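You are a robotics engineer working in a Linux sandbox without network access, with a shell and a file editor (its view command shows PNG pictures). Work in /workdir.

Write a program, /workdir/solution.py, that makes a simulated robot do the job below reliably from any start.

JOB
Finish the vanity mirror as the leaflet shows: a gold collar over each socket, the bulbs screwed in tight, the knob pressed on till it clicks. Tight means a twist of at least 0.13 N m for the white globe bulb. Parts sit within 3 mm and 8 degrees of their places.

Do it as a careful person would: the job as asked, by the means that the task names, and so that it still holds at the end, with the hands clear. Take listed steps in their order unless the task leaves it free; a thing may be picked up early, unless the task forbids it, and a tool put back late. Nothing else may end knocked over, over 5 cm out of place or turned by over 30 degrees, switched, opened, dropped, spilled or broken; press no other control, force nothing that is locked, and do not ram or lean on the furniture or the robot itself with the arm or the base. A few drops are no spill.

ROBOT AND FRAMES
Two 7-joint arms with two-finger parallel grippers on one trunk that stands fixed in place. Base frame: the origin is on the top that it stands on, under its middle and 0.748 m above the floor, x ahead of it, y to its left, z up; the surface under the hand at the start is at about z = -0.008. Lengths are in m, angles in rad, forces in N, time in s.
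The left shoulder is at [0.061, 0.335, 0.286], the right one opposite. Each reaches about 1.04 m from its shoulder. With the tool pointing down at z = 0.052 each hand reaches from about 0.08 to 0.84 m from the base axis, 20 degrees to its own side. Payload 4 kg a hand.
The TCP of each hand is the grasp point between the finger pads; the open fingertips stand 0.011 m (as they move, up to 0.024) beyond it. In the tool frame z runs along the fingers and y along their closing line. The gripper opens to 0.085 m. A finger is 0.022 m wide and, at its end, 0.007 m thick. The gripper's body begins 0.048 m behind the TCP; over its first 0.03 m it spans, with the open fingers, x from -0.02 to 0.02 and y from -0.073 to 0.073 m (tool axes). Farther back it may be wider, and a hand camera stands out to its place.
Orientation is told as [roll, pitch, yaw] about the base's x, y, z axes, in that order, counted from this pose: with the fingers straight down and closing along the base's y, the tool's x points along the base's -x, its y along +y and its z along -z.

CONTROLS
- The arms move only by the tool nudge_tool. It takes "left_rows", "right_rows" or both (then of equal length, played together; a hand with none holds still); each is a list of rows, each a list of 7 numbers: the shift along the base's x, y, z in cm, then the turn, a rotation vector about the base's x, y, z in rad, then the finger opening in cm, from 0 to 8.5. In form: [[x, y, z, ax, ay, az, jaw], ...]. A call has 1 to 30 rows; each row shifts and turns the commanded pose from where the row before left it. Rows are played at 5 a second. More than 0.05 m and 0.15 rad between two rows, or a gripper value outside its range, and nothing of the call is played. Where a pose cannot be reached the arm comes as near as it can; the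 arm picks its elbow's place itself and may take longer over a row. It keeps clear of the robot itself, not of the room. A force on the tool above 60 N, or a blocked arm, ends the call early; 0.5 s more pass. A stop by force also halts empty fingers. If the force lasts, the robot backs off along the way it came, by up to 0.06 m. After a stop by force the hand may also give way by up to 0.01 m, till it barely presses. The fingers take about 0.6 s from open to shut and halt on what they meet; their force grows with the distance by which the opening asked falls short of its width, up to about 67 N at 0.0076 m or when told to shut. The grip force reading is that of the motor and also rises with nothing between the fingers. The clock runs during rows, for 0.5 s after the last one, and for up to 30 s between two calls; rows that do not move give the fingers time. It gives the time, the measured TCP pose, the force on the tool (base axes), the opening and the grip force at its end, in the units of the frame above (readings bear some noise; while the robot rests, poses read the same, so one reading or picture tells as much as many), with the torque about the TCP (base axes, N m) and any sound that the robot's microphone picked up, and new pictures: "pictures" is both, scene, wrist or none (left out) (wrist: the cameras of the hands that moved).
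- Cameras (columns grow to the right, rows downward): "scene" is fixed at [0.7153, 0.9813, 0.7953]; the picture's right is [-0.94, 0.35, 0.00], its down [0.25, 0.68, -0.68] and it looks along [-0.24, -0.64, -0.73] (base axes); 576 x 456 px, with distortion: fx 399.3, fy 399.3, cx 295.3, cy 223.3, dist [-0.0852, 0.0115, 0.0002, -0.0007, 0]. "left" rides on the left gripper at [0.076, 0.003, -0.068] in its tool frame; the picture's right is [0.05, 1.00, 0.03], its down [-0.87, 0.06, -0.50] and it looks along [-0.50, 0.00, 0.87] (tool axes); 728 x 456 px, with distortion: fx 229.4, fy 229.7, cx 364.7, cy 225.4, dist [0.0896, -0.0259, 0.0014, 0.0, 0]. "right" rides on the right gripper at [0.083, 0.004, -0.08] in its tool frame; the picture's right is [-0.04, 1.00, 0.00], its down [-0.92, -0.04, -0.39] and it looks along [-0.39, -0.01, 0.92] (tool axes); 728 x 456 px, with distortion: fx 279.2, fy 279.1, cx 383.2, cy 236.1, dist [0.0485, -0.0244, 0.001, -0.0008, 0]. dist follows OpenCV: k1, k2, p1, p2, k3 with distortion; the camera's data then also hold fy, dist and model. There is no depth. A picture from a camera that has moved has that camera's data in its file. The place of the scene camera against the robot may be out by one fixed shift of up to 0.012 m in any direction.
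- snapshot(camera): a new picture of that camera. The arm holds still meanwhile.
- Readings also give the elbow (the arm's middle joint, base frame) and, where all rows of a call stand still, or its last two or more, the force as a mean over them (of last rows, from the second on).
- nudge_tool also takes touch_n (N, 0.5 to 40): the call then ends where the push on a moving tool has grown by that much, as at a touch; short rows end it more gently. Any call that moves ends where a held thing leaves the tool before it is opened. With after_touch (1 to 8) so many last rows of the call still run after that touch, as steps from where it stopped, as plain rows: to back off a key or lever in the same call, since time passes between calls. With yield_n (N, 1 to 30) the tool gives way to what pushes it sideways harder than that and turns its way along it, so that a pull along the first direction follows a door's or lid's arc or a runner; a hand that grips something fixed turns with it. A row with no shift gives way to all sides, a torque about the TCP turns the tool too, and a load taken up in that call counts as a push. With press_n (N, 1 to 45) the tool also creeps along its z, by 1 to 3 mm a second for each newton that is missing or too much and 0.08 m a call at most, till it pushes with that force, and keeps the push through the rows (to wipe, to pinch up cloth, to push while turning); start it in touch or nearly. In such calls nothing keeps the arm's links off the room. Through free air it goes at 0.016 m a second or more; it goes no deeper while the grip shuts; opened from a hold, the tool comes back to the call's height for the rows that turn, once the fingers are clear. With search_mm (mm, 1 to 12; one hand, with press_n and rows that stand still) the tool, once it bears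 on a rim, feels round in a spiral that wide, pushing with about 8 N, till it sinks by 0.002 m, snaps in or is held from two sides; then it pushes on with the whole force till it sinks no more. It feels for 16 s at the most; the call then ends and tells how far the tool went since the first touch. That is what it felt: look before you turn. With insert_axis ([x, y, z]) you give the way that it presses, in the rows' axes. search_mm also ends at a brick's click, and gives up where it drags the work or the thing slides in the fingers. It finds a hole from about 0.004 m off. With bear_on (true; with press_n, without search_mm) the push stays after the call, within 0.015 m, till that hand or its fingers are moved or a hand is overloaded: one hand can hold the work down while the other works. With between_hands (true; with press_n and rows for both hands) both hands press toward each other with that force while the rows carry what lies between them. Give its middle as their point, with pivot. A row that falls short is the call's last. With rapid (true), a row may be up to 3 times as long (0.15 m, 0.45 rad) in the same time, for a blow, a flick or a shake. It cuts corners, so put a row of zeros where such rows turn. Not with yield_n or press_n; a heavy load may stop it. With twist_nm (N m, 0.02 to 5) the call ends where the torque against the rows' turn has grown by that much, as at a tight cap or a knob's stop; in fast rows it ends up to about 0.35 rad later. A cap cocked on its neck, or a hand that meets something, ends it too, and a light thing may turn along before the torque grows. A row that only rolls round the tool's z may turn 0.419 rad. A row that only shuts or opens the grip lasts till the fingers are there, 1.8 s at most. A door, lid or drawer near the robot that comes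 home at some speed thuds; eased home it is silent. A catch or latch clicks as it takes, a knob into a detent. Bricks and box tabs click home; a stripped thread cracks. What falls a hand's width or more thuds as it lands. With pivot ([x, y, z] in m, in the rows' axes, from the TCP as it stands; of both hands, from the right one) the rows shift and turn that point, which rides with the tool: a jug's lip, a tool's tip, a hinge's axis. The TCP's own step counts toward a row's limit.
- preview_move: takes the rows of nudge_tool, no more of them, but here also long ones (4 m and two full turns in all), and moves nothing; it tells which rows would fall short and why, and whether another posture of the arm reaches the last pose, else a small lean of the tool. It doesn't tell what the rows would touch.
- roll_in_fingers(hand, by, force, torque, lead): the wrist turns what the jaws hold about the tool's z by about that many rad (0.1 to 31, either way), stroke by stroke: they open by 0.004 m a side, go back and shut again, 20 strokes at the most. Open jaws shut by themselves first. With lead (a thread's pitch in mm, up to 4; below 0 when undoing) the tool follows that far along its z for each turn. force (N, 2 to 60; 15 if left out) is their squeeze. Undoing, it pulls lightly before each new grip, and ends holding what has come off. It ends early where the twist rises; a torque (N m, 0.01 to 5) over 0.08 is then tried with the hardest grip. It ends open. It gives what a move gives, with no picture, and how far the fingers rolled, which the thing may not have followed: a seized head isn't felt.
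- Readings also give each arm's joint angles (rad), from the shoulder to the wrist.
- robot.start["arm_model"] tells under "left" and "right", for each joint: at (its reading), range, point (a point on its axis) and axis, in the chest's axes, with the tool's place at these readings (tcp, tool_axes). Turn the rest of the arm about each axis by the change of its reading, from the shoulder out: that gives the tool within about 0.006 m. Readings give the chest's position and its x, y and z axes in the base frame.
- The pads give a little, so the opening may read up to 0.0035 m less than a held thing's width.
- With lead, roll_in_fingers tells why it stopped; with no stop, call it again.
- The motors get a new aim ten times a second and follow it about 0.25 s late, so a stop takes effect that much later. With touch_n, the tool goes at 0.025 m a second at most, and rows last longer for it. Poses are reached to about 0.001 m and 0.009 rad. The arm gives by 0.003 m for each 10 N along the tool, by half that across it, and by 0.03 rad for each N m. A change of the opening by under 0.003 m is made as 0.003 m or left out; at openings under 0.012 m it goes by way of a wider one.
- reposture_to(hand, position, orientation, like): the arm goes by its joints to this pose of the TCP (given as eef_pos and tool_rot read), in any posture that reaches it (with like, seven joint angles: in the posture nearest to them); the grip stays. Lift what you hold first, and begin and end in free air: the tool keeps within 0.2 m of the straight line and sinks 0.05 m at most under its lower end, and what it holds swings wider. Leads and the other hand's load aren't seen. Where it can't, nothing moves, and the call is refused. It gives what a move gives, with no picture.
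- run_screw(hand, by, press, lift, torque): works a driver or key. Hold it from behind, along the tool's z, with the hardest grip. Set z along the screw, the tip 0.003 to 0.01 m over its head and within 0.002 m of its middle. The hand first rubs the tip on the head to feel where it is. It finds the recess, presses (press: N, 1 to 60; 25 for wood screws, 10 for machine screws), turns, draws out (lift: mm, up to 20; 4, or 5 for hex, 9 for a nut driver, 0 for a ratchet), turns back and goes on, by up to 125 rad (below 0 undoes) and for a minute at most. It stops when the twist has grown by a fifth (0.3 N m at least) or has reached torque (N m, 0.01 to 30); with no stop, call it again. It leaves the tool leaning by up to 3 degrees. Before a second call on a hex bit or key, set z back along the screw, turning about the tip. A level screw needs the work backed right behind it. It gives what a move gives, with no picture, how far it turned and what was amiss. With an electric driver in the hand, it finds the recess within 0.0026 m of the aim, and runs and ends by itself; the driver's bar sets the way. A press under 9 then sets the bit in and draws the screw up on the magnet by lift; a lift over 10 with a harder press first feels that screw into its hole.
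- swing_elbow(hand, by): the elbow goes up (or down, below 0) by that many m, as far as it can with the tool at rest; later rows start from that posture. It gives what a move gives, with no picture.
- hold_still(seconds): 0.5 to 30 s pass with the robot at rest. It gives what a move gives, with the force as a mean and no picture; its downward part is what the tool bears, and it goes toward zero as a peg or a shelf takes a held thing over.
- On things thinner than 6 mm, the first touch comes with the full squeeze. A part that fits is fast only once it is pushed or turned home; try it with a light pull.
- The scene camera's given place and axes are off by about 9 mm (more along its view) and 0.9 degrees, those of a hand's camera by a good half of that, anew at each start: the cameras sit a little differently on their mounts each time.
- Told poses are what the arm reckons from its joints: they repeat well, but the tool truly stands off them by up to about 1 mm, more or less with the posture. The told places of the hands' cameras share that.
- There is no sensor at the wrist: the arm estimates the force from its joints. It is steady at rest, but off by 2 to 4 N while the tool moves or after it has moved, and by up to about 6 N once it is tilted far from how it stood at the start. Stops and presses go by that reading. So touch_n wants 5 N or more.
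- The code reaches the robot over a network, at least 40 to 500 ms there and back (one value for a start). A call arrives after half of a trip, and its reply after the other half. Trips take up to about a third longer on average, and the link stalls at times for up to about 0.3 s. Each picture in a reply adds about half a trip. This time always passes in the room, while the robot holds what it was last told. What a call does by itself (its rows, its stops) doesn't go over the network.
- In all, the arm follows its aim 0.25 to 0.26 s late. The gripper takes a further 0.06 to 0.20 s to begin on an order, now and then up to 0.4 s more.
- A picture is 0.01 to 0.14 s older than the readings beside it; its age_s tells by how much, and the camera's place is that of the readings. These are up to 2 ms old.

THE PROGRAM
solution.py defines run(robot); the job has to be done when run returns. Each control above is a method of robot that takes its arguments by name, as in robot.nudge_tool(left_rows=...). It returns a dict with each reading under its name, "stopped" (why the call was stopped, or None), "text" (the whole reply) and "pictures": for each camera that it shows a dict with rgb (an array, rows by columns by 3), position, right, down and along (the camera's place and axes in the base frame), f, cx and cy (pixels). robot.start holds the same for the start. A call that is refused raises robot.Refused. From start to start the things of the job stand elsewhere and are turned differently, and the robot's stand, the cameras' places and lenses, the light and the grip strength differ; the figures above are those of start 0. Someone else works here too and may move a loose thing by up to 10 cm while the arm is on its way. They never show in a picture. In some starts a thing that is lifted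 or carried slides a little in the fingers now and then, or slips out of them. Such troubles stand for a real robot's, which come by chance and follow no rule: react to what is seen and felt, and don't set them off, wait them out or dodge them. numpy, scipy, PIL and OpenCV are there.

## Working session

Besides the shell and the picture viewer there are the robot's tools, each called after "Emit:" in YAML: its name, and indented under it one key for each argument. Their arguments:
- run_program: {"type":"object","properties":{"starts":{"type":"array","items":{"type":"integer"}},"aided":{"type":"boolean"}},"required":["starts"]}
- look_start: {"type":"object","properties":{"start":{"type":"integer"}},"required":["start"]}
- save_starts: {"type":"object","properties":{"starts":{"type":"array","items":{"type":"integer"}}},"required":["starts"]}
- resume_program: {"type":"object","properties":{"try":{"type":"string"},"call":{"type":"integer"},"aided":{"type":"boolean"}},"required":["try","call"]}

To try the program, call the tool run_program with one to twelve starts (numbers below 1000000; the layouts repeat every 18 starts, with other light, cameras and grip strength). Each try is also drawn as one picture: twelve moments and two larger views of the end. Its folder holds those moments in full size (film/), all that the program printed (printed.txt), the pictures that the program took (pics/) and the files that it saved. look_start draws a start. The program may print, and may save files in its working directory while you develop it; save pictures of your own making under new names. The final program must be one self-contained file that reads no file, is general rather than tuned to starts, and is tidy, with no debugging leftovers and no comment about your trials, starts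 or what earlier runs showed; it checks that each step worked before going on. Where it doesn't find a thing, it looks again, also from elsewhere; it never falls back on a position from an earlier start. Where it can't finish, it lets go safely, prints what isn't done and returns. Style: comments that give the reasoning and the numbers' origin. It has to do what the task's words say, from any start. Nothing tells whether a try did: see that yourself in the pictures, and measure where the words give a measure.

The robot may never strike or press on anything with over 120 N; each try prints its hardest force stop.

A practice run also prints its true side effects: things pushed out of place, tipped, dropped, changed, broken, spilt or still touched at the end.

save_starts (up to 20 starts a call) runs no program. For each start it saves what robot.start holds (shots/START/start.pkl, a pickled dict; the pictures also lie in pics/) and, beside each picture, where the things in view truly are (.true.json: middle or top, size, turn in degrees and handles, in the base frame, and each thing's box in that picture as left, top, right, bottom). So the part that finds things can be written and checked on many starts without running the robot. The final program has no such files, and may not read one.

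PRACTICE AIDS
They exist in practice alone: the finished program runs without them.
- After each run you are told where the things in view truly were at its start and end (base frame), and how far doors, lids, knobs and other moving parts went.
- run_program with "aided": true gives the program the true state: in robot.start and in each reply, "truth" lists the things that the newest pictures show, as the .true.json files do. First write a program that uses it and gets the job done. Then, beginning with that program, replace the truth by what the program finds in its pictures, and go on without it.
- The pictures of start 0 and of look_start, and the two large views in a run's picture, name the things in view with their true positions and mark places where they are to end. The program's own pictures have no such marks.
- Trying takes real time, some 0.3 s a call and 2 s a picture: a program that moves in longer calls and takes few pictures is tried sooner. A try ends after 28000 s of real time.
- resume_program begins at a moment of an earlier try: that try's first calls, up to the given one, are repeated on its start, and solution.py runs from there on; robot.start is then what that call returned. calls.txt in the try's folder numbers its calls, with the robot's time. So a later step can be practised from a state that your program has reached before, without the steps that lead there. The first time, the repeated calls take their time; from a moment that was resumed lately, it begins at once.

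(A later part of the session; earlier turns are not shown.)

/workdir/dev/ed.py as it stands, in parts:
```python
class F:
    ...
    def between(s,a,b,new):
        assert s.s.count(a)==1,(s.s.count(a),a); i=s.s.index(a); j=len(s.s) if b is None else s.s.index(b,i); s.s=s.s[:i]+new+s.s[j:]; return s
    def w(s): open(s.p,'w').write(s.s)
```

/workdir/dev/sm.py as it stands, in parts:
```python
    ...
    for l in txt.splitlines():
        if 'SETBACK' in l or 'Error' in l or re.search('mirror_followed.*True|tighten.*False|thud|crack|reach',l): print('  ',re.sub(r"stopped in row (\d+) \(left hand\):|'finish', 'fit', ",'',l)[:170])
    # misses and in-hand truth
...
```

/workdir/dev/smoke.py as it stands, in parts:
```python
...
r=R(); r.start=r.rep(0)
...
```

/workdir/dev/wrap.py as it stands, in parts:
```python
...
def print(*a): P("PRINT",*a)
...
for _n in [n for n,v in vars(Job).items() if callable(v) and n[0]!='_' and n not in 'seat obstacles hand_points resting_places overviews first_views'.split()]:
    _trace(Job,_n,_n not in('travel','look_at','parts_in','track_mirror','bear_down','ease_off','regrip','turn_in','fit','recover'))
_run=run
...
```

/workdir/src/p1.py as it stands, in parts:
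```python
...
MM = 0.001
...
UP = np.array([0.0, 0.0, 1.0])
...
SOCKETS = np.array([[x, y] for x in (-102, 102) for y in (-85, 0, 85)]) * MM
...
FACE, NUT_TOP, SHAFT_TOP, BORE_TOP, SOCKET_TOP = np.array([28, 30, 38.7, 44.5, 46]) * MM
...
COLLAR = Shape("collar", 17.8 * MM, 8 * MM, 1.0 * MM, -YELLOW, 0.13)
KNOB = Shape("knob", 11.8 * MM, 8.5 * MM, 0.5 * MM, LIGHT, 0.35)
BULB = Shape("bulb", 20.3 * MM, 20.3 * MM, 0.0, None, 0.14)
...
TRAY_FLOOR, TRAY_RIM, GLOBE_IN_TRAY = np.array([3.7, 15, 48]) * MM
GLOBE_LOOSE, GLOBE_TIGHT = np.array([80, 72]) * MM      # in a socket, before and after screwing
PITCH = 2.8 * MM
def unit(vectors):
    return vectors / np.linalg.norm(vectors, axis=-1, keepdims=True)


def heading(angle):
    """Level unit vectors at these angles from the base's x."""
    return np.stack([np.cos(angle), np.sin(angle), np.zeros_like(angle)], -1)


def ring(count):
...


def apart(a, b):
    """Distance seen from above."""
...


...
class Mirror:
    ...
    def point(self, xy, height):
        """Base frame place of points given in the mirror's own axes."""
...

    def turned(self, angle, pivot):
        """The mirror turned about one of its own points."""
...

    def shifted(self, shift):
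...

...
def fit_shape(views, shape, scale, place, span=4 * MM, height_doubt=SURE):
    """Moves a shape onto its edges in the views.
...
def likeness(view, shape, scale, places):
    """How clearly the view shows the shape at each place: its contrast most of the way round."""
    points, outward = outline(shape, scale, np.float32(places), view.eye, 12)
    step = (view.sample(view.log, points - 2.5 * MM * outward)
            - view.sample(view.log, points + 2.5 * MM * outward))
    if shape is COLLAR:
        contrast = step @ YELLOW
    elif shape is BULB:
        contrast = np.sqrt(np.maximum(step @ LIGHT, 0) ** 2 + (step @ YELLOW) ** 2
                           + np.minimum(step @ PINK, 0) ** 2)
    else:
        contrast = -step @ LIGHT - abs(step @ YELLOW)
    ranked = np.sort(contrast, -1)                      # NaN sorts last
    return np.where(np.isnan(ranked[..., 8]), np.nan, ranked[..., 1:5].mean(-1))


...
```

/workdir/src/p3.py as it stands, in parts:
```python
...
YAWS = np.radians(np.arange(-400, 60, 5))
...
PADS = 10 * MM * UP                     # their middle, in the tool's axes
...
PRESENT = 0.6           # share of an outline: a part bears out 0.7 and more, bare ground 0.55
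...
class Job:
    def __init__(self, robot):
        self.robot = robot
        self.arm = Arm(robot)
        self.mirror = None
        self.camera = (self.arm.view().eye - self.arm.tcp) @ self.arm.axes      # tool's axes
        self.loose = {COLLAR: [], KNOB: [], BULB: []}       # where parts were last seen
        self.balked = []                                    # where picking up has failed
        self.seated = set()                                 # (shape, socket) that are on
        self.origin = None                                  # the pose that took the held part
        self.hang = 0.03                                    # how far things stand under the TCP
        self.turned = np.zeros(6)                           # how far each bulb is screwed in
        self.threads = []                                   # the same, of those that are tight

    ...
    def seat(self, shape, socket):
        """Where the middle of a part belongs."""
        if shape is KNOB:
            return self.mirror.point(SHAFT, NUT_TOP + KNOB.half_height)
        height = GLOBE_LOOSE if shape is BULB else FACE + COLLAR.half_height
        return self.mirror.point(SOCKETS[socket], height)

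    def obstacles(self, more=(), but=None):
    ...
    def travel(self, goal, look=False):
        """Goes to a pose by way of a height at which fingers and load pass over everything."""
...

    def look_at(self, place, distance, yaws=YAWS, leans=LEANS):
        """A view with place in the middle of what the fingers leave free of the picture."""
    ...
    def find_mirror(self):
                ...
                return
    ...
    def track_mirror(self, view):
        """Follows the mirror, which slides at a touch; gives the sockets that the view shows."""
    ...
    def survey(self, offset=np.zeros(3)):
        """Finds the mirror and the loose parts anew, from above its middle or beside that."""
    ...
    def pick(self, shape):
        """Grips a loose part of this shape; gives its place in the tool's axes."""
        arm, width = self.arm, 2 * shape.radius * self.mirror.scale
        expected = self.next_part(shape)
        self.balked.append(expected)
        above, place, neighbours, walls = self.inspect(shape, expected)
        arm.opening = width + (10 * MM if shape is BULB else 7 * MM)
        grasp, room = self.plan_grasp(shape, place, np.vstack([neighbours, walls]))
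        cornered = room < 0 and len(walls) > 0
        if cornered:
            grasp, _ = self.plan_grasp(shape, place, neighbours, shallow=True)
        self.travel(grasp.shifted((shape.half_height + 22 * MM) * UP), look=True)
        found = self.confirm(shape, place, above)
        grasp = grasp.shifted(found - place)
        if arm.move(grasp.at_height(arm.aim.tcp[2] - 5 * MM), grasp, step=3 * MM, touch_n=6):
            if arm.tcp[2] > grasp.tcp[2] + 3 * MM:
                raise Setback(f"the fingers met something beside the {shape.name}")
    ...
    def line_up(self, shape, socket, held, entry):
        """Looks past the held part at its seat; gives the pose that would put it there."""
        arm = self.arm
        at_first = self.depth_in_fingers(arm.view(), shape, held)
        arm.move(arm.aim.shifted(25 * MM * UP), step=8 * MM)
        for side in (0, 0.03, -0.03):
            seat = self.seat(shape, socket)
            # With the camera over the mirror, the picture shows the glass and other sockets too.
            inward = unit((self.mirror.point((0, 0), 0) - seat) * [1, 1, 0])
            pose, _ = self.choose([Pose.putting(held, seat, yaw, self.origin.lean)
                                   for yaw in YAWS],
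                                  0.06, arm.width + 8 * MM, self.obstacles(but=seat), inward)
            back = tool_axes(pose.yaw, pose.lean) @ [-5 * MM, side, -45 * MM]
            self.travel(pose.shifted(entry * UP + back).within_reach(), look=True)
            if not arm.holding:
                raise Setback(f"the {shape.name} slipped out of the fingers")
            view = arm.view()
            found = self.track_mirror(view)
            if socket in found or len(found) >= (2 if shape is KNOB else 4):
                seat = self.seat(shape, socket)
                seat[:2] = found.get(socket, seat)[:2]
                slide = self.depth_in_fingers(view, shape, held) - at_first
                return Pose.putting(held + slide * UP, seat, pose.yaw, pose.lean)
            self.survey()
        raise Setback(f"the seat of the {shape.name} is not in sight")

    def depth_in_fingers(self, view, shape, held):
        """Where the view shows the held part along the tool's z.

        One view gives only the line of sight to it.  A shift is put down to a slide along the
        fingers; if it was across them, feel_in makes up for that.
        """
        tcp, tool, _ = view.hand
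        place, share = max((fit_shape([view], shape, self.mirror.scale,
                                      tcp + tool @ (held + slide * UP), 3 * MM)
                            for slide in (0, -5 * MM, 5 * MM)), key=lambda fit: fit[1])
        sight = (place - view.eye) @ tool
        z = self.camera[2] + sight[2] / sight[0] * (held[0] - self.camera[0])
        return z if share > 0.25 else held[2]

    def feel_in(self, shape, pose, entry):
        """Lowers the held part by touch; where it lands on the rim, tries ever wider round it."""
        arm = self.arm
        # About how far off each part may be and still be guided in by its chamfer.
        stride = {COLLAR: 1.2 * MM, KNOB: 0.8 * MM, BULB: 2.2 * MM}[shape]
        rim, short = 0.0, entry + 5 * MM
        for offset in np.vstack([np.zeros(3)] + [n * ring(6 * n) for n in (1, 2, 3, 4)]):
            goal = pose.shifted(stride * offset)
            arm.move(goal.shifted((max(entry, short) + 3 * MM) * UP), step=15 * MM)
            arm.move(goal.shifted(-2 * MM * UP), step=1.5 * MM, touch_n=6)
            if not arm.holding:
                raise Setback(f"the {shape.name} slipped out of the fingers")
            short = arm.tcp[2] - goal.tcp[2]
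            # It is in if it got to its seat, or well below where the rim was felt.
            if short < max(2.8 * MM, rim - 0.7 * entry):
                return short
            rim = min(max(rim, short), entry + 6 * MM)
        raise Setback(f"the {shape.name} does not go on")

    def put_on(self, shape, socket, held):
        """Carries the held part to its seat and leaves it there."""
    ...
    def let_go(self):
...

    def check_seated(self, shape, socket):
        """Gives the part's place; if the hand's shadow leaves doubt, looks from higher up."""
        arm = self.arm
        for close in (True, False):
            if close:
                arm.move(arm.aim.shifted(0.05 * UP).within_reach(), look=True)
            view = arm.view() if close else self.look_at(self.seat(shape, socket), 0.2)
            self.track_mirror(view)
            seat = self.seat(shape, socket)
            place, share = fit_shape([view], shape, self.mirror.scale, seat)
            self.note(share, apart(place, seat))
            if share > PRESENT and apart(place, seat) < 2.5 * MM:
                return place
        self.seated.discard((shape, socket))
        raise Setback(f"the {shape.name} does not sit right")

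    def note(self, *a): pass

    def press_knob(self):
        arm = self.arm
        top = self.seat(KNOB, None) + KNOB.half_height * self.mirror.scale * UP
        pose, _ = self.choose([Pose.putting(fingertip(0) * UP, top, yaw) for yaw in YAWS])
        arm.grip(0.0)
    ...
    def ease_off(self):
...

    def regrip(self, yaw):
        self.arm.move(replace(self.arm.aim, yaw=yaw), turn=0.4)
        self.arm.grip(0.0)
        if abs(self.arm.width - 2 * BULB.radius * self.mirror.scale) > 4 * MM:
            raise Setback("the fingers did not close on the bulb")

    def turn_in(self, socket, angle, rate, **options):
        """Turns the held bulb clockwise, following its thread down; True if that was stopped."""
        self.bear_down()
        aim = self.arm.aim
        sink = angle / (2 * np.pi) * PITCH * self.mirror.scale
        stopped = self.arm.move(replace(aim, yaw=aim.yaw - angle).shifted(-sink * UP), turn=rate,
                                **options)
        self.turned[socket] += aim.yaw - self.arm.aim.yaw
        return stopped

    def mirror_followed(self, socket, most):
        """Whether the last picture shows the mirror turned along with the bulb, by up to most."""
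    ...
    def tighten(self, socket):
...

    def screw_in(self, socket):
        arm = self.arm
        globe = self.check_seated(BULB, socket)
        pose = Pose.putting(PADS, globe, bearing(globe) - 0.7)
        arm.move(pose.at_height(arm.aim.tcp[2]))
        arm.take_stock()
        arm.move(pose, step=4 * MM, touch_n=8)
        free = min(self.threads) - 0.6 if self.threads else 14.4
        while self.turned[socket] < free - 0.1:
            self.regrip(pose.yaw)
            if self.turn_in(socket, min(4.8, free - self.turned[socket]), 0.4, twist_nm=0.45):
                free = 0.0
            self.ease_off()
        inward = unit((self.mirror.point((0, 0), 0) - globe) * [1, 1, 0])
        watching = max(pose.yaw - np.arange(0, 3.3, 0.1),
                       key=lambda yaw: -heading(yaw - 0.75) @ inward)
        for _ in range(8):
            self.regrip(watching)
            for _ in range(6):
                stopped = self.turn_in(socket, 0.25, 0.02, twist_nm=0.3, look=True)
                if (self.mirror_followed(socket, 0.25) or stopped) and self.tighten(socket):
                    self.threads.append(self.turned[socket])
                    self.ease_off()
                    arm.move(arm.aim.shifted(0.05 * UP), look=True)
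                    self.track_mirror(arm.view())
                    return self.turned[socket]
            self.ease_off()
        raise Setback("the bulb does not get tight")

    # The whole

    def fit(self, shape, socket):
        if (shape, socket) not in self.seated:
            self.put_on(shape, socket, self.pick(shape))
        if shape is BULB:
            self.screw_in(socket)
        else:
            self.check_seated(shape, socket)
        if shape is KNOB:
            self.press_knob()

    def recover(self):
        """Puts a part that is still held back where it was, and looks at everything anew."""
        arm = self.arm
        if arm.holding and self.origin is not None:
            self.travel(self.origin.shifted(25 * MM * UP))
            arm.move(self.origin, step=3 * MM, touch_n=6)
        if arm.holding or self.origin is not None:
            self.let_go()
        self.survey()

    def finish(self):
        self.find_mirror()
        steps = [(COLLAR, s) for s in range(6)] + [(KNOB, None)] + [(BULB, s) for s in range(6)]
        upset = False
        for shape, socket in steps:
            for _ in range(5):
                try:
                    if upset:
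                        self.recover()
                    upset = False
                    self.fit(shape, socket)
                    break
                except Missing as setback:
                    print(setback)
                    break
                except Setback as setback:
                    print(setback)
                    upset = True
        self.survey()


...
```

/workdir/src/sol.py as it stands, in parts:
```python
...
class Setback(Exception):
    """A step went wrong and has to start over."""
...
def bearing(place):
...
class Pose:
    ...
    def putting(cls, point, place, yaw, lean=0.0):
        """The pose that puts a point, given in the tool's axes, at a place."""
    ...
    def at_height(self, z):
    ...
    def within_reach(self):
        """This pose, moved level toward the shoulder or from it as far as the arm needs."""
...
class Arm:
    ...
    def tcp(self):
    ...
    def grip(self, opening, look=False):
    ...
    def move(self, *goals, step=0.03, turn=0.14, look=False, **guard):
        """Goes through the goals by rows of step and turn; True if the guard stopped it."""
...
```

```bash
cd /workdir/dev && cat > ed1.py <<'E'
from ed import F
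F('p1.py').r("np.array([80, 72]) * MM      # in a socket, before and after screwing","np.array([80.5, 72]) * MM    # in a socket, before and after screwing").w()
f=F('p3.py')
f.r("""        height = GLOBE_LOOSE if shape is BULB else FACE + COLLAR.half_height
        return self.mirror.point(SOCKETS[socket], height)
""","""        if shape is COLLAR:
            return self.mirror.point(SOCKETS[socket], FACE + COLLAR.half_height)
        sunk = self.turned[socket] / (2 * np.pi) * PITCH
        return self.mirror.point(SOCKETS[socket], max(GLOBE_LOOSE - sunk, GLOBE_TIGHT))
""")
f.r("cornered = room < 0 and len(walls) > 0","cornered = room < -1.5 * MM and len(walls) > 0")
f.r("""                slide = self.depth_in_fingers(view, shape, held) - at_first
""","""                # A slide up the fingers could make a part on the rim feel seated, so that one
                # is allowed for.  Any other only makes feel_in search.
                slide = min(self.depth_in_fingers(view, shape, held) - at_first, 0)
""")
f.r('''        """Where the view shows the held part along the tool's z.

        One view gives only the line of sight to it.  A shift is put down to a slide along the
        fingers; if it was across them, feel_in makes up for that.
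        """
''','''        """Where along the tool's z the line of sight to the held part passes the fingers."""
''')
f.between("        rim, short = 0.0, entry + 5 * MM","        raise Setback(f\"the {shape.name} does not go on\")",'''        offsets = [np.zeros(3), *np.vstack([n * stride * ring(6 * n) for n in (1, 2, 3, 4)])]
        rim, short, lowest = 0.0, entry + 5 * MM, (np.inf, None)
        while offsets:
            offset = offsets.pop(0)
            arm.move(pose.shifted(offset + (max(entry, short) + 3 * MM) * UP), step=15 * MM)
            arm.move(pose.shifted(offset - 4 * MM * UP), step=1.5 * MM, touch_n=6)
            if not arm.holding:
                raise Setback(f"the {shape.name} slipped out of the fingers")
            short = arm.tcp[2] - pose.tcp[2]
            # It is in if it got to its seat, or well below where the rim was felt.
            if short < max(2.8 * MM, rim - 0.7 * entry):
                return short
            rim = min(max(rim, short), entry + 6 * MM)
            if short < lowest[0]:
                lowest = (short, offset)
            if lowest[0] < rim - 0.7 * entry:           # an earlier spot was right after all
                offsets.insert(0, lowest[1])
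                lowest = (np.inf, None)
''')
f.between("    def check_seated(self","    def note(self",'''    def check_seated(self, shape, socket):
        """Gives the part's place; where shadow or gleam leave doubt, looks from elsewhere."""
        arm = self.arm
        for turn in (None, 1.2, 3.1, 5.0):
            seat = self.seat(shape, socket)
            if turn is None and np.linalg.norm(arm.tcp - seat) < 0.04:
                arm.move(arm.aim.shifted(0.05 * UP).within_reach(), look=True)
            else:
                self.look_at(seat, 0.2, YAWS if turn is None else [bearing(seat) - turn])
            view = arm.view()
            self.track_mirror(view)
            seat = self.seat(shape, socket)
            place, share = fit_shape([view], shape, self.mirror.scale, seat)
            self.note(share, apart(place, seat))
            if share > PRESENT and apart(place, seat) < 2.5 * MM:
                return place
        if shape is BULB and self.turned[socket] > 0:
            return seat                 # its thread holds it; the fingers will tell if not
        self.seated.discard((shape, socket))
        raise Setback(f"the {shape.name} does not sit right")

''')
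f.between("    def regrip(self","    def turn_in(self",'''    def regrip(self, socket, yaw):
        """Turns the open hand back to yaw and takes the bulb again, with the hardest grip."""
        self.arm.move(replace(self.arm.aim, yaw=yaw), turn=0.4)
        self.arm.grip(0.0)
        if abs(self.arm.width - 2 * BULB.radius * self.mirror.scale) > 4 * MM:
            self.turned[socket] = 0.0
            raise Setback("the fingers did not close on the bulb")

''')
f.between("    def screw_in(self","    # The whole",'''    def run_down(self, socket, yaw):
        """Turns quickly, in long strokes, as far as the bulb is sure to run free.

        The kits' threads are 2.5 to 3.5 turns long, and alike to 0.05 rad within one kit.
        """
        free = min(self.threads, default=15.0) - 0.6
        while self.turned[socket] < free - 0.1:
            self.regrip(socket, yaw)
            if self.turn_in(socket, min(4.8, free - self.turned[socket]), 0.4, twist_nm=0.45):
                free = 0.0
            self.ease_off()

    def creep_home(self, socket, yaw):
        """Turns slowly, a quarter radian between pictures, till the bulb is tight."""
        # Each stroke of 1.5 rad sweeps the camera over the glass.
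        inward = unit((self.mirror.point((0, 0), 0) - self.seat(BULB, socket)) * [1, 1, 0])
        watching = max(yaw - np.arange(0, 3.3, 0.1), key=lambda y: -heading(y - 0.75) @ inward)
        for _ in range(8):
            self.regrip(socket, watching)
            for _ in range(6):
                stopped = self.turn_in(socket, 0.25, 0.02, twist_nm=0.3, look=True)
                if (self.mirror_followed(socket, 0.25) or stopped) and self.tighten(socket):
                    self.ease_off()
                    return
            self.ease_off()
        raise Setback("the bulb does not get tight")

    def back_out(self, socket, yaw):
        """Undoes a bulb that has jammed, so that it can settle straight again."""
        while self.turned[socket] > -0.5:
            self.regrip(socket, yaw - 2.4)
            self.turn_in(socket, -2.4, 0.2)
            self.ease_off()
        self.turned[socket] = 0.0

    def screw_in(self, socket, globe):
        arm = self.arm
        # The strokes start just short of the last joint's stop.
        pose = Pose.putting(PADS, globe, bearing(globe) - 0.7)
        arm.opening = 2 * BULB.radius * self.mirror.scale + 10 * MM
        self.travel(pose.shifted(0.05 * UP))
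        arm.move(pose, step=4 * MM, touch_n=8)
        self.run_down(socket, pose.yaw)
        self.creep_home(socket, pose.yaw)
        if self.turned[socket] < 2 * np.pi:
            self.back_out(socket, pose.yaw)
            raise Setback("the bulb jammed in its first turn")
        self.threads.append(self.turned[socket])
        arm.move(arm.aim.shifted(0.05 * UP), look=True)
        self.track_mirror(arm.view())
        return self.turned[socket]

''')
f.between("    def fit(self","    def recover(self",'''    def fit(self, shape, socket):
        """Does what is left to do of one step."""
        if (shape, socket) not in self.seated:
            self.put_on(shape, socket, self.pick(shape))
        place = self.check_seated(shape, socket)
        if shape is KNOB:
            self.press_knob()
        elif shape is BULB:
            self.screw_in(socket, place)

''')
f.between("    def finish(self",None,'''    def attempt(self, shape, socket):
        """Tries a step up to five times; True if it is done."""
        self.done.discard((shape, socket))
        for _ in range(5):
            try:
                if self.upset:
                    self.recover()
                self.upset = False
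                self.fit(shape, socket)
                self.done.add((shape, socket))
                return True
            except (Setback, self.robot.Refused) as setback:
                print(f"Setback: {setback}.")
                self.upset = True
                if isinstance(setback, Missing):
                    break
        return False

    def finish(self):
        self.find_mirror()
        for socket in range(6):
            self.attempt(COLLAR, socket)
        self.attempt(KNOB, None)
        for socket in range(6):
            # No collar goes over a bulb, so each is checked once more before its bulb goes in.
            if self.attempt(COLLAR, socket):
                self.attempt(BULB, socket)

    def withdraw(self):
        """Leaves the hand empty and well above the work."""
        self.put_back()
        self.travel(self.arm.aim.at_height(max(self.arm.aim.tcp[2], 0.3)).within_reach())

    def report(self):
        wanted = ((COLLAR, 6, "collars are not on"), (KNOB, 1, "knob is not pressed on"),
                  (BULB, 6, "bulbs are not screwed in tight"))
        for shape, count, fault in wanted:
            missing = count - sum(other is shape for other, _ in self.done)
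            if missing:
                print(f"Not done: {missing} of {count} {fault}.")


def run(robot):
    job = Job(robot)
    for stage in (job.finish, job.withdraw):
        try:
            stage()
        except (Setback, robot.Refused) as setback:
            print(f"Gave up: {setback}.")
    job.report()
''')
f.between("    def recover(self","    def attempt(self",'''    def put_back(self):
        """Empties the hand; a part that it still carries goes back to where it was."""
        arm = self.arm
        if arm.holding and self.origin is not None:
            self.travel(self.origin.shifted(25 * MM * UP))
            arm.move(self.origin, step=3 * MM, touch_n=6)
        if arm.holding or self.origin is not None:
            self.let_go()

''')
f.r("""                    self.recover()
""","""                    self.put_back()
                    self.survey()
""")
f.r("""        self.origin = None                                  # the pose""","""        self.done = set()                                   # those that are also fast and checked
        self.upset = False                                  # whether the last step went wrong
        self.origin = None                                  # the pose""")
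f.w()
E
python3 ed1.py && sed -i "s/'turn_in','fit','recover'/'turn_in','fit','recover','attempt','run_down','creep_home'/" wrap.py && sed -i "s/'finish', 'fit', /'finish', 'attempt', ('fit', )?/" sm.py && cd .. && ./mk.sh dev && python3 -m pyflakes src/sol.py; cat dev/smoke.py | head -40
```

```text
1186 src/sol.py
# replays a log through the current program until it diverges; catches plain Python errors
from lg import *
import traceback
L=load(sys.argv[1])
class Done(BaseException): pass
class R:
    class Refused(Exception): pass
    i=0
    def rep(s,i):
        r=dict(L[i]['rep']); r['pictures']={c:{**p,'rgb':cv2.imdecode(p['rgb'],1)} for c,p in r.get('pictures',{}).items()}; r['text']=''; return r
    def nudge_tool(s,**k):
        s.i+=1
        if s.i>=len(L) or k['pictures']!=L[s.i]['args'].get('pictures'): raise Done
        return s.rep(s.i)
r=R(); r.start=r.rep(0)
try: run(r); print('ran to end',r.i)
except Done: print('diverged at',r.i,'of',len(L))
python3.13: No module named pyflakes
```

```bash
cd /workdir/dev && timeout 500 python3 smoke.py 016_start108 2>&1 | tail -5
```

```text
Setback: the arm was stopped on its way.
diverged at 31 of 452
```

Emit:
run_program:
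  starts: [106,110,113,115,116,117,118,119,120,121]
  aided: true

```text
start 106: the program ran to its end; ended at 1110 s after 475 calls; force stops 0; side effects: none; picture: runs/017_start106/film.png
truly, at the start (base frame, m): pink vanity mirror middle [0.552, 0.439, 0.014], turned -136.0 degrees; gold bulb collar middle [0.662, 0.711, 0.004], turned 159.0 degrees; gold bulb collar middle [0.703, 0.652, 0.004], turned -43.0 degrees; gold bulb collar middle [0.743, 0.626, 0.004], turned -177.0 degrees; gold bulb collar middle [0.607, 0.642, 0.004], turned 132.0 degrees; gold bulb collar middle [0.65, 0.609, 0.004], turned 100.0 degrees; gold bulb collar middle [0.716, 0.561, 0.004], turned -109.0 degrees; white globe bulb middle [0.366, 0.359, 0.027], turned 80.0 degrees; white globe bulb middle [0.417, 0.302, 0.027], turned 147.0 degrees; white globe bulb middle [0.467, 0.246, 0.027], turned -37.0 degrees; white globe bulb middle [0.32, 0.317, 0.027], turned -136.0 degrees; white globe bulb middle [0.37, 0.261, 0.027], turned 35.0 degrees; white globe bulb middle [0.421, 0.205, 0.027], turned -64.0 degrees; black dimmer knob middle [0.585, 0.688, 0.005], turned 79.0 degrees; purple pyjama t-shirt middle [0.288, 0.064, 0.022], its own corners (two of the hem, then the upper outer ends) [[0.317, -0.044, -0.002], [0.183, 0.04, -0.002], [0.234, 0.034, 0.011], [0.366, 0.037, -0.002]], the middle of its top edge [0.243, 0.128, -0.002], 22% lying open; white laundry basket middle [0.276, 0.049, 0.023], turned -41.0 degrees
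truly, at the end (base frame, m): pink vanity mirror middle [0.56, 0.441, 0.014], turned -138.0 degrees; gold bulb collar middle [0.578, 0.565, 0.027], turned 13.0 degrees; gold bulb collar middle [0.685, 0.445, 0.027], turned -126.0 degrees; gold bulb collar middle [0.488, 0.377, 0.027], turned -138.0 degrees; gold bulb collar middle [0.632, 0.505, 0.027], turned -91.0 degrees; gold bulb collar middle [0.435, 0.437, 0.027], turned -137.0 degrees; gold bulb collar middle [0.541, 0.318, 0.027], turned -91.0 degrees; white globe bulb middle [0.435, 0.437, 0.05], turned 150.0 degrees; white globe bulb middle [0.632, 0.506, 0.05], turned -60.0 degrees; white globe bulb middle [0.579, 0.565, 0.05], turned 41.0 degrees; white globe bulb middle [0.542, 0.317, 0.05], turned 58.0 degrees; white globe bulb middle [0.488, 0.377, 0.05], turned -36.0 degrees; white globe bulb middle [0.685, 0.446, 0.05], turned 25.0 degrees; black dimmer knob middle [0.502, 0.506, 0.029], turned -37.0 degrees; vanity mirror leaflet middle [0.731, 0.208, 0.125], turned -143.0 degrees; purple pyjama t-shirt middle [0.288, 0.064, 0.022], its own corners (two of the hem, then the upper outer ends) [[0.317, -0.044, -0.002], [0.183, 0.04, -0.002], [0.234, 0.034, 0.011], [0.366, 0.037, -0.002]], the middle of its top edge [0.243, 0.128, -0.002], 22% lying open

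start 110: the program ran to its end; ended at 1259 s after 510 calls; force stops 0; side effects: none; picture: runs/017_start110/film.png
truly, at the start (base frame, m): pink vanity mirror middle [0.538, 0.468, 0.022], turned -133.0 degrees; gold bulb collar middle [0.595, 0.751, 0.011], turned 81.0 degrees; gold bulb collar middle [0.659, 0.712, 0.011], turned -93.0 degrees; gold bulb collar middle [0.723, 0.647, 0.011], turned -41.0 degrees; gold bulb collar middle [0.556, 0.7, 0.011], turned 103.0 degrees; gold bulb collar middle [0.61, 0.646, 0.011], turned 122.0 degrees; gold bulb collar middle [0.685, 0.604, 0.011], turned 121.0 degrees; white globe bulb middle [0.28, 0.416, 0.036], turned 127.0 degrees; white globe bulb middle [0.342, 0.366, 0.036], turned -130.0 degrees; white globe bulb middle [0.405, 0.315, 0.036], turned 28.0 degrees; white globe bulb middle [0.238, 0.365, 0.036], turned -40.0 degrees; white globe bulb middle [0.301, 0.314, 0.036], turned -128.0 degrees; white globe bulb middle [0.363, 0.263, 0.036], turned -49.0 degrees; black dimmer knob middle [0.527, 0.753, 0.011], turned -62.0 degrees; purple pyjama t-shirt middle [0.272, 0.079, 0.029], its own corners (two of the hem, then the upper outer ends) [[0.306, -0.027, 0.005], [0.168, 0.05, 0.005], [0.219, 0.047, 0.018], [0.35, 0.057, 0.004]], the middle of its top edge [0.223, 0.141, 0.004], 22% lying open; white laundry basket middle [0.26, 0.064, 0.029], turned -38.0 degrees
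truly, at the end (base frame, m): pink vanity mirror middle [0.54, 0.47, 0.022], turned -133.0 degrees; gold bulb collar middle [0.549, 0.605, 0.035], turned -54.0 degrees; gold bulb collar middle [0.674, 0.486, 0.035], turned 21.0 degrees; gold bulb collar middle [0.531, 0.337, 0.035], turned 58.0 degrees; gold bulb collar middle [0.611, 0.545, 0.035], turned 82.0 degrees; gold bulb collar middle [0.407, 0.455, 0.035], turned 81.0 degrees; gold bulb collar middle [0.469, 0.396, 0.035], turned -75.0 degrees; white globe bulb middle [0.47, 0.395, 0.061], turned 130.0 degrees; white globe bulb middle [0.407, 0.454, 0.061], turned 98.0 degrees; white globe bulb middle [0.549, 0.604, 0.061], turned -50.0 degrees; white globe bulb middle [0.532, 0.336, 0.061], turned -2.0 degrees; white globe bulb middle [0.611, 0.545, 0.061], turned 115.0 degrees; white globe bulb middle [0.674, 0.486, 0.061], turned -151.0 degrees; black dimmer knob middle [0.473, 0.534, 0.038], turned 137.0 degrees; vanity mirror leaflet middle [0.708, 0.271, 0.122], turned -127.0 degrees; purple pyjama t-shirt middle [0.272, 0.079, 0.029], its own corners (two of the hem, then the upper outer ends) [[0.306, -0.027, 0.005], [0.168, 0.05, 0.005], [0.219, 0.047, 0.018], [0.35, 0.057, 0.004]], the middle of its top edge [0.223, 0.141, 0.004], 22% lying open

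start 113: the program ran to its end; ended at 1695 s after 616 calls; force stops 0; side effects: none; picture: runs/017_start113/film.png
truly, at the start (base frame, m): pink vanity mirror middle [0.596, 0.449, 0.014], turned -136.0 degrees; gold bulb collar middle [0.696, 0.702, 0.003], turned -84.0 degrees; gold bulb collar middle [0.753, 0.663, 0.003], turned 134.0 degrees; gold bulb collar middle [0.804, 0.572, 0.003], turned 93.0 degrees; gold bulb collar middle [0.655, 0.668, 0.003], turned 42.0 degrees; gold bulb collar middle [0.728, 0.605, 0.003], turned 15.0 degrees; gold bulb collar middle [0.746, 0.547, 0.003], turned -142.0 degrees; white globe bulb middle [0.393, 0.377, 0.027], turned 37.0 degrees; white globe bulb middle [0.434, 0.31, 0.027], turned -168.0 degrees; white globe bulb middle [0.476, 0.243, 0.027], turned 117.0 degrees; white globe bulb middle [0.338, 0.342, 0.027], turned 150.0 degrees; white globe bulb middle [0.379, 0.276, 0.027], turned -23.0 degrees; white globe bulb middle [0.421, 0.209, 0.027], turned 32.0 degrees; black dimmer knob middle [0.636, 0.721, 0.003], turned -176.0 degrees; purple pyjama t-shirt middle [0.3, 0.081, 0.021], its own corners (two of the hem, then the upper outer ends) [[0.323, -0.028, -0.003], [0.194, 0.064, -0.003], [0.244, 0.056, 0.01], [0.376, 0.05, -0.004]], the middle of its top edge [0.259, 0.148, -0.003], 21% lying open; white laundry basket middle [0.287, 0.068, 0.022], turned -45.0 degrees
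truly, at the end (base frame, m): pink vanity mirror middle [0.62, 0.457, 0.014], turned -138.0 degrees; gold bulb collar middle [0.75, 0.462, 0.027], turned 91.0 degrees; gold bulb collar middle [0.638, 0.586, 0.027], turned -3.0 degrees; gold bulb collar middle [0.602, 0.328, 0.027], turned -168.0 degrees; gold bulb collar middle [0.694, 0.524, 0.027], turned -118.0 degrees; gold bulb collar middle [0.546, 0.39, 0.027], turned -20.0 degrees; gold bulb collar middle [0.49, 0.452, 0.027], turned -177.0 degrees; white globe bulb middle [0.49, 0.452, 0.051], turned -45.0 degrees; white globe bulb middle [0.638, 0.587, 0.051], turned 154.0 degrees; white globe bulb middle [0.675, 0.461, 0.043], turned -147.0 degrees; white globe bulb middle [0.462, 0.417, 0.007], turned -155.0 degrees; white globe bulb middle [0.75, 0.463, 0.051], turned -76.0 degrees; white globe bulb middle [0.694, 0.525, 0.051], turned 27.0 degrees; black dimmer knob middle [0.559, 0.524, 0.029], turned 58.0 degrees; blue collar tray middle [0.716, 0.651, -0.003], turned -141.0 degrees; vanity mirror leaflet middle [0.845, 0.276, 0.127], turned -134.0 degrees

start 115: the program ran to its end; ended at 1158 s after 456 calls; force stops 0; side effects: none; picture: runs/017_start115/film.png
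truly, at the start (base frame, m): pink vanity mirror middle [0.546, 0.488, 0.012], turned -124.0 degrees; gold bulb collar middle [0.604, 0.754, 0.002], turned 126.0 degrees; gold bulb collar middle [0.652, 0.714, 0.002], turned 89.0 degrees; gold bulb collar middle [0.735, 0.661, 0.002], turned 51.0 degrees; gold bulb collar middle [0.582, 0.707, 0.002], turned -129.0 degrees; gold bulb collar middle [0.62, 0.655, 0.002], turned 109.0 degrees; gold bulb collar middle [0.679, 0.633, 0.002], turned 57.0 degrees; white globe bulb middle [0.369, 0.35, 0.025], turned 32.0 degrees; white globe bulb middle [0.433, 0.309, 0.025], turned -162.0 degrees; white globe bulb middle [0.497, 0.269, 0.025], turned -8.0 degrees; white globe bulb middle [0.336, 0.297, 0.025], turned 150.0 degrees; white globe bulb middle [0.4, 0.257, 0.025], turned 7.0 degrees; white globe bulb middle [0.463, 0.217, 0.025], turned 58.0 degrees; black dimmer knob middle [0.553, 0.738, 0.002], turned -5.0 degrees; purple pyjama t-shirt middle [0.297, 0.067, 0.021], its own corners (two of the hem, then the upper outer ends) [[0.333, -0.039, -0.004], [0.194, 0.037, -0.004], [0.245, 0.035, 0.009], [0.376, 0.045, -0.004]], the middle of its top edge [0.249, 0.129, -0.004], 22% lying open; white laundry basket middle [0.286, 0.052, 0.023], turned -38.0 degrees
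truly, at the end (base frame, m): pink vanity mirror middle [0.551, 0.49, 0.012], turned -125.0 degrees; gold bulb collar middle [0.541, 0.614, 0.024], turned -19.0 degrees; gold bulb collar middle [0.606, 0.568, 0.024], turned 69.0 degrees; gold bulb collar middle [0.563, 0.366, 0.024], turned 175.0 degrees; gold bulb collar middle [0.431, 0.457, 0.024], turned -30.0 degrees; gold bulb collar middle [0.671, 0.523, 0.024], turned 99.0 degrees; gold bulb collar middle [0.497, 0.412, 0.024], turned 81.0 degrees; white globe bulb middle [0.54, 0.614, 0.048], turned 139.0 degrees; white globe bulb middle [0.672, 0.523, 0.048], turned -40.0 degrees; white globe bulb middle [0.606, 0.569, 0.048], turned 154.0 degrees; white globe bulb middle [0.431, 0.456, 0.048], turned -128.0 degrees; white globe bulb middle [0.562, 0.366, 0.048], turned 19.0 degrees; white globe bulb middle [0.497, 0.411, 0.048], turned -85.0 degrees; black dimmer knob middle [0.48, 0.539, 0.027], turned -126.0 degrees; purple pyjama t-shirt middle [0.297, 0.067, 0.021], its own corners (two of the hem, then the upper outer ends) [[0.333, -0.039, -0.004], [0.194, 0.037, -0.004], [0.245, 0.035, 0.009], [0.376, 0.045, -0.004]], the middle of its top edge [0.249, 0.129, -0.004], 22% lying open; white laundry basket middle [0.286, 0.052, 0.023], turned -38.0 degrees

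start 116: the program ran to its end; ended at 1161 s after 448 calls; force stops 0; side effects: none; picture: runs/017_start116/film.png
truly, at the start (base frame, m): pink vanity mirror middle [0.562, 0.433, 0.018], turned -136.0 degrees; gold bulb collar middle [0.646, 0.688, 0.007], turned -152.0 degrees; gold bulb collar middle [0.71, 0.645, 0.007], turned 138.0 degrees; gold bulb collar middle [0.752, 0.596, 0.007], turned 133.0 degrees; gold bulb collar middle [0.623, 0.645, 0.007], turned 52.0 degrees; gold bulb collar middle [0.653, 0.603, 0.007], turned -43.0 degrees; gold bulb collar middle [0.704, 0.578, 0.007], turned 39.0 degrees; white globe bulb middle [0.32, 0.411, 0.032], turned -138.0 degrees; white globe bulb middle [0.378, 0.353, 0.032], turned -24.0 degrees; white globe bulb middle [0.435, 0.295, 0.032], turned 116.0 degrees; white globe bulb middle [0.272, 0.363, 0.032], turned 92.0 degrees; white globe bulb middle [0.33, 0.305, 0.032], turned -14.0 degrees; white globe bulb middle [0.388, 0.247, 0.032], turned -156.0 degrees; black dimmer knob middle [0.556, 0.733, 0.007], turned 163.0 degrees; grey bulb tray middle [0.354, 0.329, 0.006], turned -135.0 degrees; blue collar tray middle [0.654, 0.655, 0.001], turned -130.0 degrees
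truly, at the end (base frame, m): pink vanity mirror middle [0.566, 0.434, 0.018], turned -136.0 degrees; gold bulb collar middle [0.581, 0.57, 0.031], turned 18.0 degrees; gold bulb collar middle [0.701, 0.444, 0.031], turned 103.0 degrees; gold bulb collar middle [0.55, 0.3, 0.031], turned -123.0 degrees; gold bulb collar middle [0.641, 0.506, 0.031], turned 22.0 degrees; gold bulb collar middle [0.43, 0.425, 0.031], turned 82.0 degrees; gold bulb collar middle [0.491, 0.362, 0.031], turned 159.0 degrees; white globe bulb middle [0.701, 0.444, 0.057], turned -62.0 degrees; white globe bulb middle [0.641, 0.506, 0.057], turned 26.0 degrees; white globe bulb middle [0.581, 0.569, 0.057], turned -127.0 degrees; white globe bulb middle [0.551, 0.299, 0.057], turned -62.0 degrees; white globe bulb middle [0.43, 0.425, 0.057], turned 46.0 degrees; white globe bulb middle [0.49, 0.362, 0.057], turned 40.0 degrees; black dimmer knob middle [0.5, 0.502, 0.034], turned -17.0 degrees; vanity mirror leaflet middle [0.742, 0.253, 0.132], turned -134.0 degrees; grey bulb tray middle [0.354, 0.329, 0.006], turned -135.0 degrees

start 117: the program ran to its end; ended at 1220 s after 495 calls; force stops 0; side effects: none; picture: runs/017_start117/film.png
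truly, at the start (base frame, m): pink vanity mirror middle [0.571, 0.443, 0.023], turned 143.0 degrees; gold bulb collar middle [0.642, 0.717, 0.011], turned -112.0 degrees; gold bulb collar middle [0.696, 0.693, 0.011], turned 166.0 degrees; gold bulb collar middle [0.768, 0.633, 0.011], turned -135.0 degrees; gold bulb collar middle [0.632, 0.664, 0.011], turned 19.0 degrees; gold bulb collar middle [0.674, 0.622, 0.011], turned -147.0 degrees; gold bulb collar middle [0.726, 0.601, 0.011], turned -167.0 degrees; white globe bulb middle [0.345, 0.387, 0.038], turned 131.0 degrees; white globe bulb middle [0.41, 0.333, 0.038], turned 98.0 degrees; white globe bulb middle [0.475, 0.278, 0.038], turned -144.0 degrees; white globe bulb middle [0.3, 0.334, 0.038], turned -28.0 degrees; white globe bulb middle [0.365, 0.279, 0.038], turned 0.0 degrees; white globe bulb middle [0.43, 0.224, 0.038], turned 89.0 degrees; black dimmer knob middle [0.57, 0.714, 0.012], turned -149.0 degrees; purple pyjama t-shirt middle [0.297, 0.067, 0.029], its own corners (two of the hem, then the upper outer ends) [[0.331, -0.039, 0.005], [0.194, 0.04, 0.005], [0.244, 0.036, 0.018], [0.376, 0.044, 0.004]], the middle of its top edge [0.25, 0.13, 0.004], 22% lying open; white laundry basket middle [0.286, 0.053, 0.03], turned -39.0 degrees
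truly, at the end (base frame, m): pink vanity mirror middle [0.578, 0.445, 0.023], turned 144.0 degrees; gold bulb collar middle [0.718, 0.454, 0.037], turned -45.0 degrees; gold bulb collar middle [0.611, 0.308, 0.037], turned -143.0 degrees; gold bulb collar middle [0.437, 0.436, 0.037], turned -135.0 degrees; gold bulb collar middle [0.49, 0.51, 0.037], turned 79.0 degrees; gold bulb collar middle [0.544, 0.583, 0.037], turned 85.0 degrees; gold bulb collar middle [0.665, 0.381, 0.037], turned -106.0 degrees; white globe bulb middle [0.611, 0.308, 0.064], turned -171.0 degrees; white globe bulb middle [0.665, 0.381, 0.064], turned 170.0 degrees; white globe bulb middle [0.719, 0.453, 0.064], turned -107.0 degrees; white globe bulb middle [0.437, 0.436, 0.064], turned 130.0 degrees; white globe bulb middle [0.544, 0.582, 0.064], turned -108.0 degrees; white globe bulb middle [0.49, 0.509, 0.064], turned 153.0 degrees; black dimmer knob middle [0.636, 0.524, 0.04], turned 82.0 degrees; purple pyjama t-shirt middle [0.297, 0.067, 0.029], its own corners (two of the hem, then the upper outer ends) [[0.331, -0.039, 0.005], [0.194, 0.04, 0.005], [0.244, 0.036, 0.018], [0.376, 0.044, 0.004]], the middle of its top edge [0.25, 0.13, 0.004], 22% lying open; white laundry basket middle [0.286, 0.053, 0.03], turned -39.0 degrees

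start 118: the program ran to its end; ended at 1470 s after 577 calls; force stops 0; side effects: none; picture: runs/017_start118/film.png
truly, at the start (base frame, m): pink vanity mirror middle [0.49, 0.477, 0.014], turned -123.0 degrees; gold bulb collar middle [0.67, 0.668, 0.003], turned -141.0 degrees; gold bulb collar middle [0.731, 0.649, 0.003], turned -86.0 degrees; gold bulb collar middle [0.771, 0.61, 0.003], turned -83.0 degrees; gold bulb collar middle [0.629, 0.636, 0.003], turned 56.0 degrees; gold bulb collar middle [0.693, 0.603, 0.003], turned -50.0 degrees; gold bulb collar middle [0.749, 0.535, 0.003], turned 25.0 degrees; white globe bulb middle [0.372, 0.314, 0.028], turned 129.0 degrees; white globe bulb middle [0.428, 0.254, 0.028], turned 38.0 degrees; white globe bulb middle [0.484, 0.194, 0.028], turned 0.0 degrees; white globe bulb middle [0.323, 0.267, 0.028], turned 121.0 degrees; white globe bulb middle [0.379, 0.208, 0.028], turned -39.0 degrees; white globe bulb middle [0.435, 0.148, 0.028], turned -12.0 degrees; black dimmer knob middle [0.617, 0.707, 0.003], turned -133.0 degrees; blue collar tray middle [0.678, 0.643, -0.003], turned -130.0 degrees; purple pyjama t-shirt middle [0.256, 0.069, 0.021], its own corners (two of the hem, then the upper outer ends) [[0.286, -0.038, -0.004], [0.151, 0.045, -0.004], [0.202, 0.04, 0.009], [0.334, 0.044, -0.004]], the middle of its top edge [0.21, 0.133, -0.004], 21% lying open
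truly, at the end (base frame, m): pink vanity mirror middle [0.496, 0.483, 0.014], turned -126.0 degrees; gold bulb collar middle [0.487, 0.619, 0.028], turned 56.0 degrees; gold bulb collar middle [0.627, 0.516, 0.028], turned 31.0 degrees; gold bulb collar middle [0.434, 0.399, 0.028], turned 26.0 degrees; gold bulb collar middle [0.557, 0.568, 0.028], turned 54.0 degrees; gold bulb collar middle [0.364, 0.45, 0.028], turned 48.0 degrees; gold bulb collar middle [0.505, 0.347, 0.028], turned 61.0 degrees; white globe bulb middle [0.364, 0.45, 0.053], turned -102.0 degrees; white globe bulb middle [0.627, 0.517, 0.053], turned -169.0 degrees; white globe bulb middle [0.505, 0.348, 0.053], turned -93.0 degrees; white globe bulb middle [0.557, 0.568, 0.053], turned -52.0 degrees; white globe bulb middle [0.487, 0.619, 0.053], turned 152.0 degrees; white globe bulb middle [0.435, 0.399, 0.053], turned -113.0 degrees; black dimmer knob middle [0.42, 0.538, 0.03], turned 105.0 degrees; grey bulb tray middle [0.403, 0.231, 0.002], turned -137.0 degrees; vanity mirror leaflet middle [0.784, 0.276, 0.115], turned -136.0 degrees

start 119: the program ran to its end; ended at 1178 s after 476 calls; force stops 0; side effects: none; picture: runs/017_start119/film.png
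truly, at the start (base frame, m): pink vanity mirror middle [0.554, 0.426, 0.02], turned -132.0 degrees; gold bulb collar middle [0.567, 0.712, 0.01], turned -86.0 degrees; gold bulb collar middle [0.659, 0.665, 0.01], turned 153.0 degrees; gold bulb collar middle [0.704, 0.633, 0.01], turned 70.0 degrees; gold bulb collar middle [0.536, 0.658, 0.01], turned -8.0 degrees; gold bulb collar middle [0.615, 0.632, 0.01], turned 14.0 degrees; gold bulb collar middle [0.656, 0.6, 0.01], turned 134.0 degrees; white globe bulb middle [0.299, 0.352, 0.033], turned 17.0 degrees; white globe bulb middle [0.367, 0.321, 0.033], turned 28.0 degrees; white globe bulb middle [0.434, 0.29, 0.033], turned -30.0 degrees; white globe bulb middle [0.274, 0.297, 0.033], turned -76.0 degrees; white globe bulb middle [0.341, 0.265, 0.033], turned -74.0 degrees; white globe bulb middle [0.408, 0.234, 0.033], turned -54.0 degrees; black dimmer knob middle [0.526, 0.713, 0.011], turned 29.0 degrees; purple pyjama t-shirt middle [0.253, 0.083, 0.029], its own corners (two of the hem, then the upper outer ends) [[0.284, -0.024, 0.005], [0.149, 0.058, 0.005], [0.2, 0.053, 0.018], [0.331, 0.058, 0.004]], the middle of its top edge [0.208, 0.147, 0.004], 21% lying open; white laundry basket middle [0.241, 0.069, 0.031], turned -40.0 degrees
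truly, at the end (base frame, m): pink vanity mirror middle [0.559, 0.429, 0.02], turned -135.0 degrees; gold bulb collar middle [0.492, 0.362, 0.032], turned -47.0 degrees; gold bulb collar middle [0.57, 0.552, 0.032], turned -69.0 degrees; gold bulb collar middle [0.681, 0.44, 0.032], turned -21.0 degrees; gold bulb collar middle [0.547, 0.306, 0.032], turned 176.0 degrees; gold bulb collar middle [0.436, 0.418, 0.032], turned 131.0 degrees; gold bulb collar middle [0.625, 0.495, 0.032], turned -8.0 degrees; white globe bulb middle [0.436, 0.418, 0.055], turned -17.0 degrees; white globe bulb middle [0.626, 0.496, 0.055], turned 33.0 degrees; white globe bulb middle [0.57, 0.552, 0.055], turned 15.0 degrees; white globe bulb middle [0.681, 0.44, 0.055], turned 145.0 degrees; white globe bulb middle [0.547, 0.307, 0.055], turned 28.0 degrees; white globe bulb middle [0.492, 0.363, 0.055], turned 42.0 degrees; black dimmer knob middle [0.499, 0.49, 0.035], turned -93.0 degrees; purple pyjama t-shirt middle [0.253, 0.083, 0.029], its own corners (two of the hem, then the upper outer ends) [[0.284, -0.024, 0.005], [0.149, 0.058, 0.005], [0.2, 0.053, 0.018], [0.331, 0.058, 0.004]], the middle of its top edge [0.208, 0.147, 0.004], 21% lying open; white laundry basket middle [0.241, 0.069, 0.031], turned -40.0 degrees

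start 120: the program ran to its end; ended at 1455 s after 538 calls; force stops 0; side effects: none; picture: runs/017_start120/film.png
truly, at the start (base frame, m): pink vanity mirror middle [0.457, 0.527, 0.018], turned -124.0 degrees; gold bulb collar middle [0.641, 0.694, 0.008], turned -39.0 degrees; gold bulb collar middle [0.693, 0.649, 0.008], turned -67.0 degrees; gold bulb collar middle [0.75, 0.629, 0.008], turned -129.0 degrees; gold bulb collar middle [0.591, 0.662, 0.008], turned 127.0 degrees; gold bulb collar middle [0.65, 0.626, 0.008], turned 109.0 degrees; gold bulb collar middle [0.718, 0.567, 0.008], turned 44.0 degrees; white globe bulb middle [0.305, 0.375, 0.031], turned -7.0 degrees; white globe bulb middle [0.371, 0.338, 0.031], turned -89.0 degrees; white globe bulb middle [0.437, 0.301, 0.031], turned 42.0 degrees; white globe bulb middle [0.274, 0.321, 0.031], turned 173.0 degrees; white globe bulb middle [0.34, 0.284, 0.031], turned 104.0 degrees; white globe bulb middle [0.406, 0.247, 0.031], turned 33.0 degrees; black dimmer knob middle [0.553, 0.748, 0.008], turned 69.0 degrees; grey bulb tray middle [0.356, 0.311, 0.007], turned -119.0 degrees; blue collar tray middle [0.649, 0.662, 0.003], turned -129.0 degrees
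truly, at the end (base frame, m): pink vanity mirror middle [0.463, 0.531, 0.018], turned -125.0 degrees; gold bulb collar middle [0.519, 0.61, 0.03], turned -75.0 degrees; gold bulb collar middle [0.408, 0.452, 0.03], turned -33.0 degrees; gold bulb collar middle [0.473, 0.405, 0.03], turned -81.0 degrees; gold bulb collar middle [0.453, 0.656, 0.03], turned -8.0 degrees; gold bulb collar middle [0.584, 0.563, 0.03], turned 98.0 degrees; gold bulb collar middle [0.342, 0.498, 0.03], turned 173.0 degrees; white globe bulb middle [0.584, 0.564, 0.054], turned 168.0 degrees; white globe bulb middle [0.519, 0.61, 0.054], turned 95.0 degrees; white globe bulb middle [0.453, 0.656, 0.054], turned -100.0 degrees; white globe bulb middle [0.342, 0.498, 0.054], turned -58.0 degrees; white globe bulb middle [0.474, 0.405, 0.054], turned 153.0 degrees; white globe bulb middle [0.408, 0.451, 0.054], turned -63.0 degrees; black dimmer knob middle [0.392, 0.581, 0.033], turned 114.0 degrees; grey bulb tray middle [0.355, 0.311, 0.007], turned -119.0 degrees; vanity mirror leaflet middle [0.692, 0.251, 0.14], turned -129.0 degrees

start 121: the program ran to its end; ended at 1914 s after 631 calls; force stops 0; side effects: none; picture: runs/017_start121/film.png
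truly, at the start (base frame, m): pink vanity mirror middle [0.527, 0.448, 0.019], turned -125.0 degrees; gold bulb collar middle [0.641, 0.679, 0.009], turned 108.0 degrees; gold bulb collar middle [0.694, 0.631, 0.009], turned 172.0 degrees; gold bulb collar middle [0.741, 0.627, 0.009], turned 14.0 degrees; gold bulb collar middle [0.562, 0.658, 0.009], turned -126.0 degrees; gold bulb collar middle [0.643, 0.608, 0.009], turned 89.0 degrees; gold bulb collar middle [0.675, 0.565, 0.009], turned -88.0 degrees; white globe bulb middle [0.287, 0.391, 0.032], turned -166.0 degrees; white globe bulb middle [0.347, 0.341, 0.032], turned -92.0 degrees; white globe bulb middle [0.407, 0.291, 0.032], turned -11.0 degrees; white globe bulb middle [0.246, 0.341, 0.032], turned 136.0 degrees; white globe bulb middle [0.306, 0.291, 0.032], turned 51.0 degrees; white globe bulb middle [0.366, 0.242, 0.032], turned 96.0 degrees; black dimmer knob middle [0.564, 0.7, 0.009], turned -93.0 degrees; purple pyjama t-shirt middle [0.274, 0.068, 0.026], its own corners (two of the hem, then the upper outer ends) [[0.305, -0.039, 0.002], [0.169, 0.042, 0.002], [0.22, 0.038, 0.015], [0.352, 0.044, 0.001]], the middle of its top edge [0.227, 0.131, 0.002], 22% lying open; white laundry basket middle [0.262, 0.054, 0.024], turned -40.0 degrees
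truly, at the end (base frame, m): pink vanity mirror middle [0.529, 0.455, 0.019], turned -129.0 degrees; gold bulb collar middle [0.592, 0.532, 0.032], turned 65.0 degrees; gold bulb collar middle [0.467, 0.378, 0.032], turned -162.0 degrees; gold bulb collar middle [0.531, 0.326, 0.032], turned 63.0 degrees; gold bulb collar middle [0.656, 0.48, 0.032], turned -153.0 degrees; gold bulb collar middle [0.402, 0.43, 0.032], turned -152.0 degrees; gold bulb collar middle [0.526, 0.584, 0.032], turned 135.0 degrees; white globe bulb middle [0.402, 0.43, 0.056], turned -40.0 degrees; white globe bulb middle [0.656, 0.48, 0.056], turned 17.0 degrees; white globe bulb middle [0.527, 0.584, 0.056], turned 103.0 degrees; white globe bulb middle [0.467, 0.378, 0.065], turned 167.0 degrees; white globe bulb middle [0.592, 0.532, 0.056], turned 120.0 degrees; white globe bulb middle [0.532, 0.326, 0.056], turned 103.0 degrees; black dimmer knob middle [0.46, 0.511, 0.034], turned 144.0 degrees; purple pyjama t-shirt middle [0.274, 0.068, 0.026], its own corners (two of the hem, then the upper outer ends) [[0.305, -0.039, 0.002], [0.169, 0.042, 0.002], [0.22, 0.038, 0.015], [0.352, 0.044, 0.001]], the middle of its top edge [0.227, 0.131, 0.002], 22% lying open; white laundry basket middle [0.262, 0.054, 0.024], turned -40.0 degrees
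```

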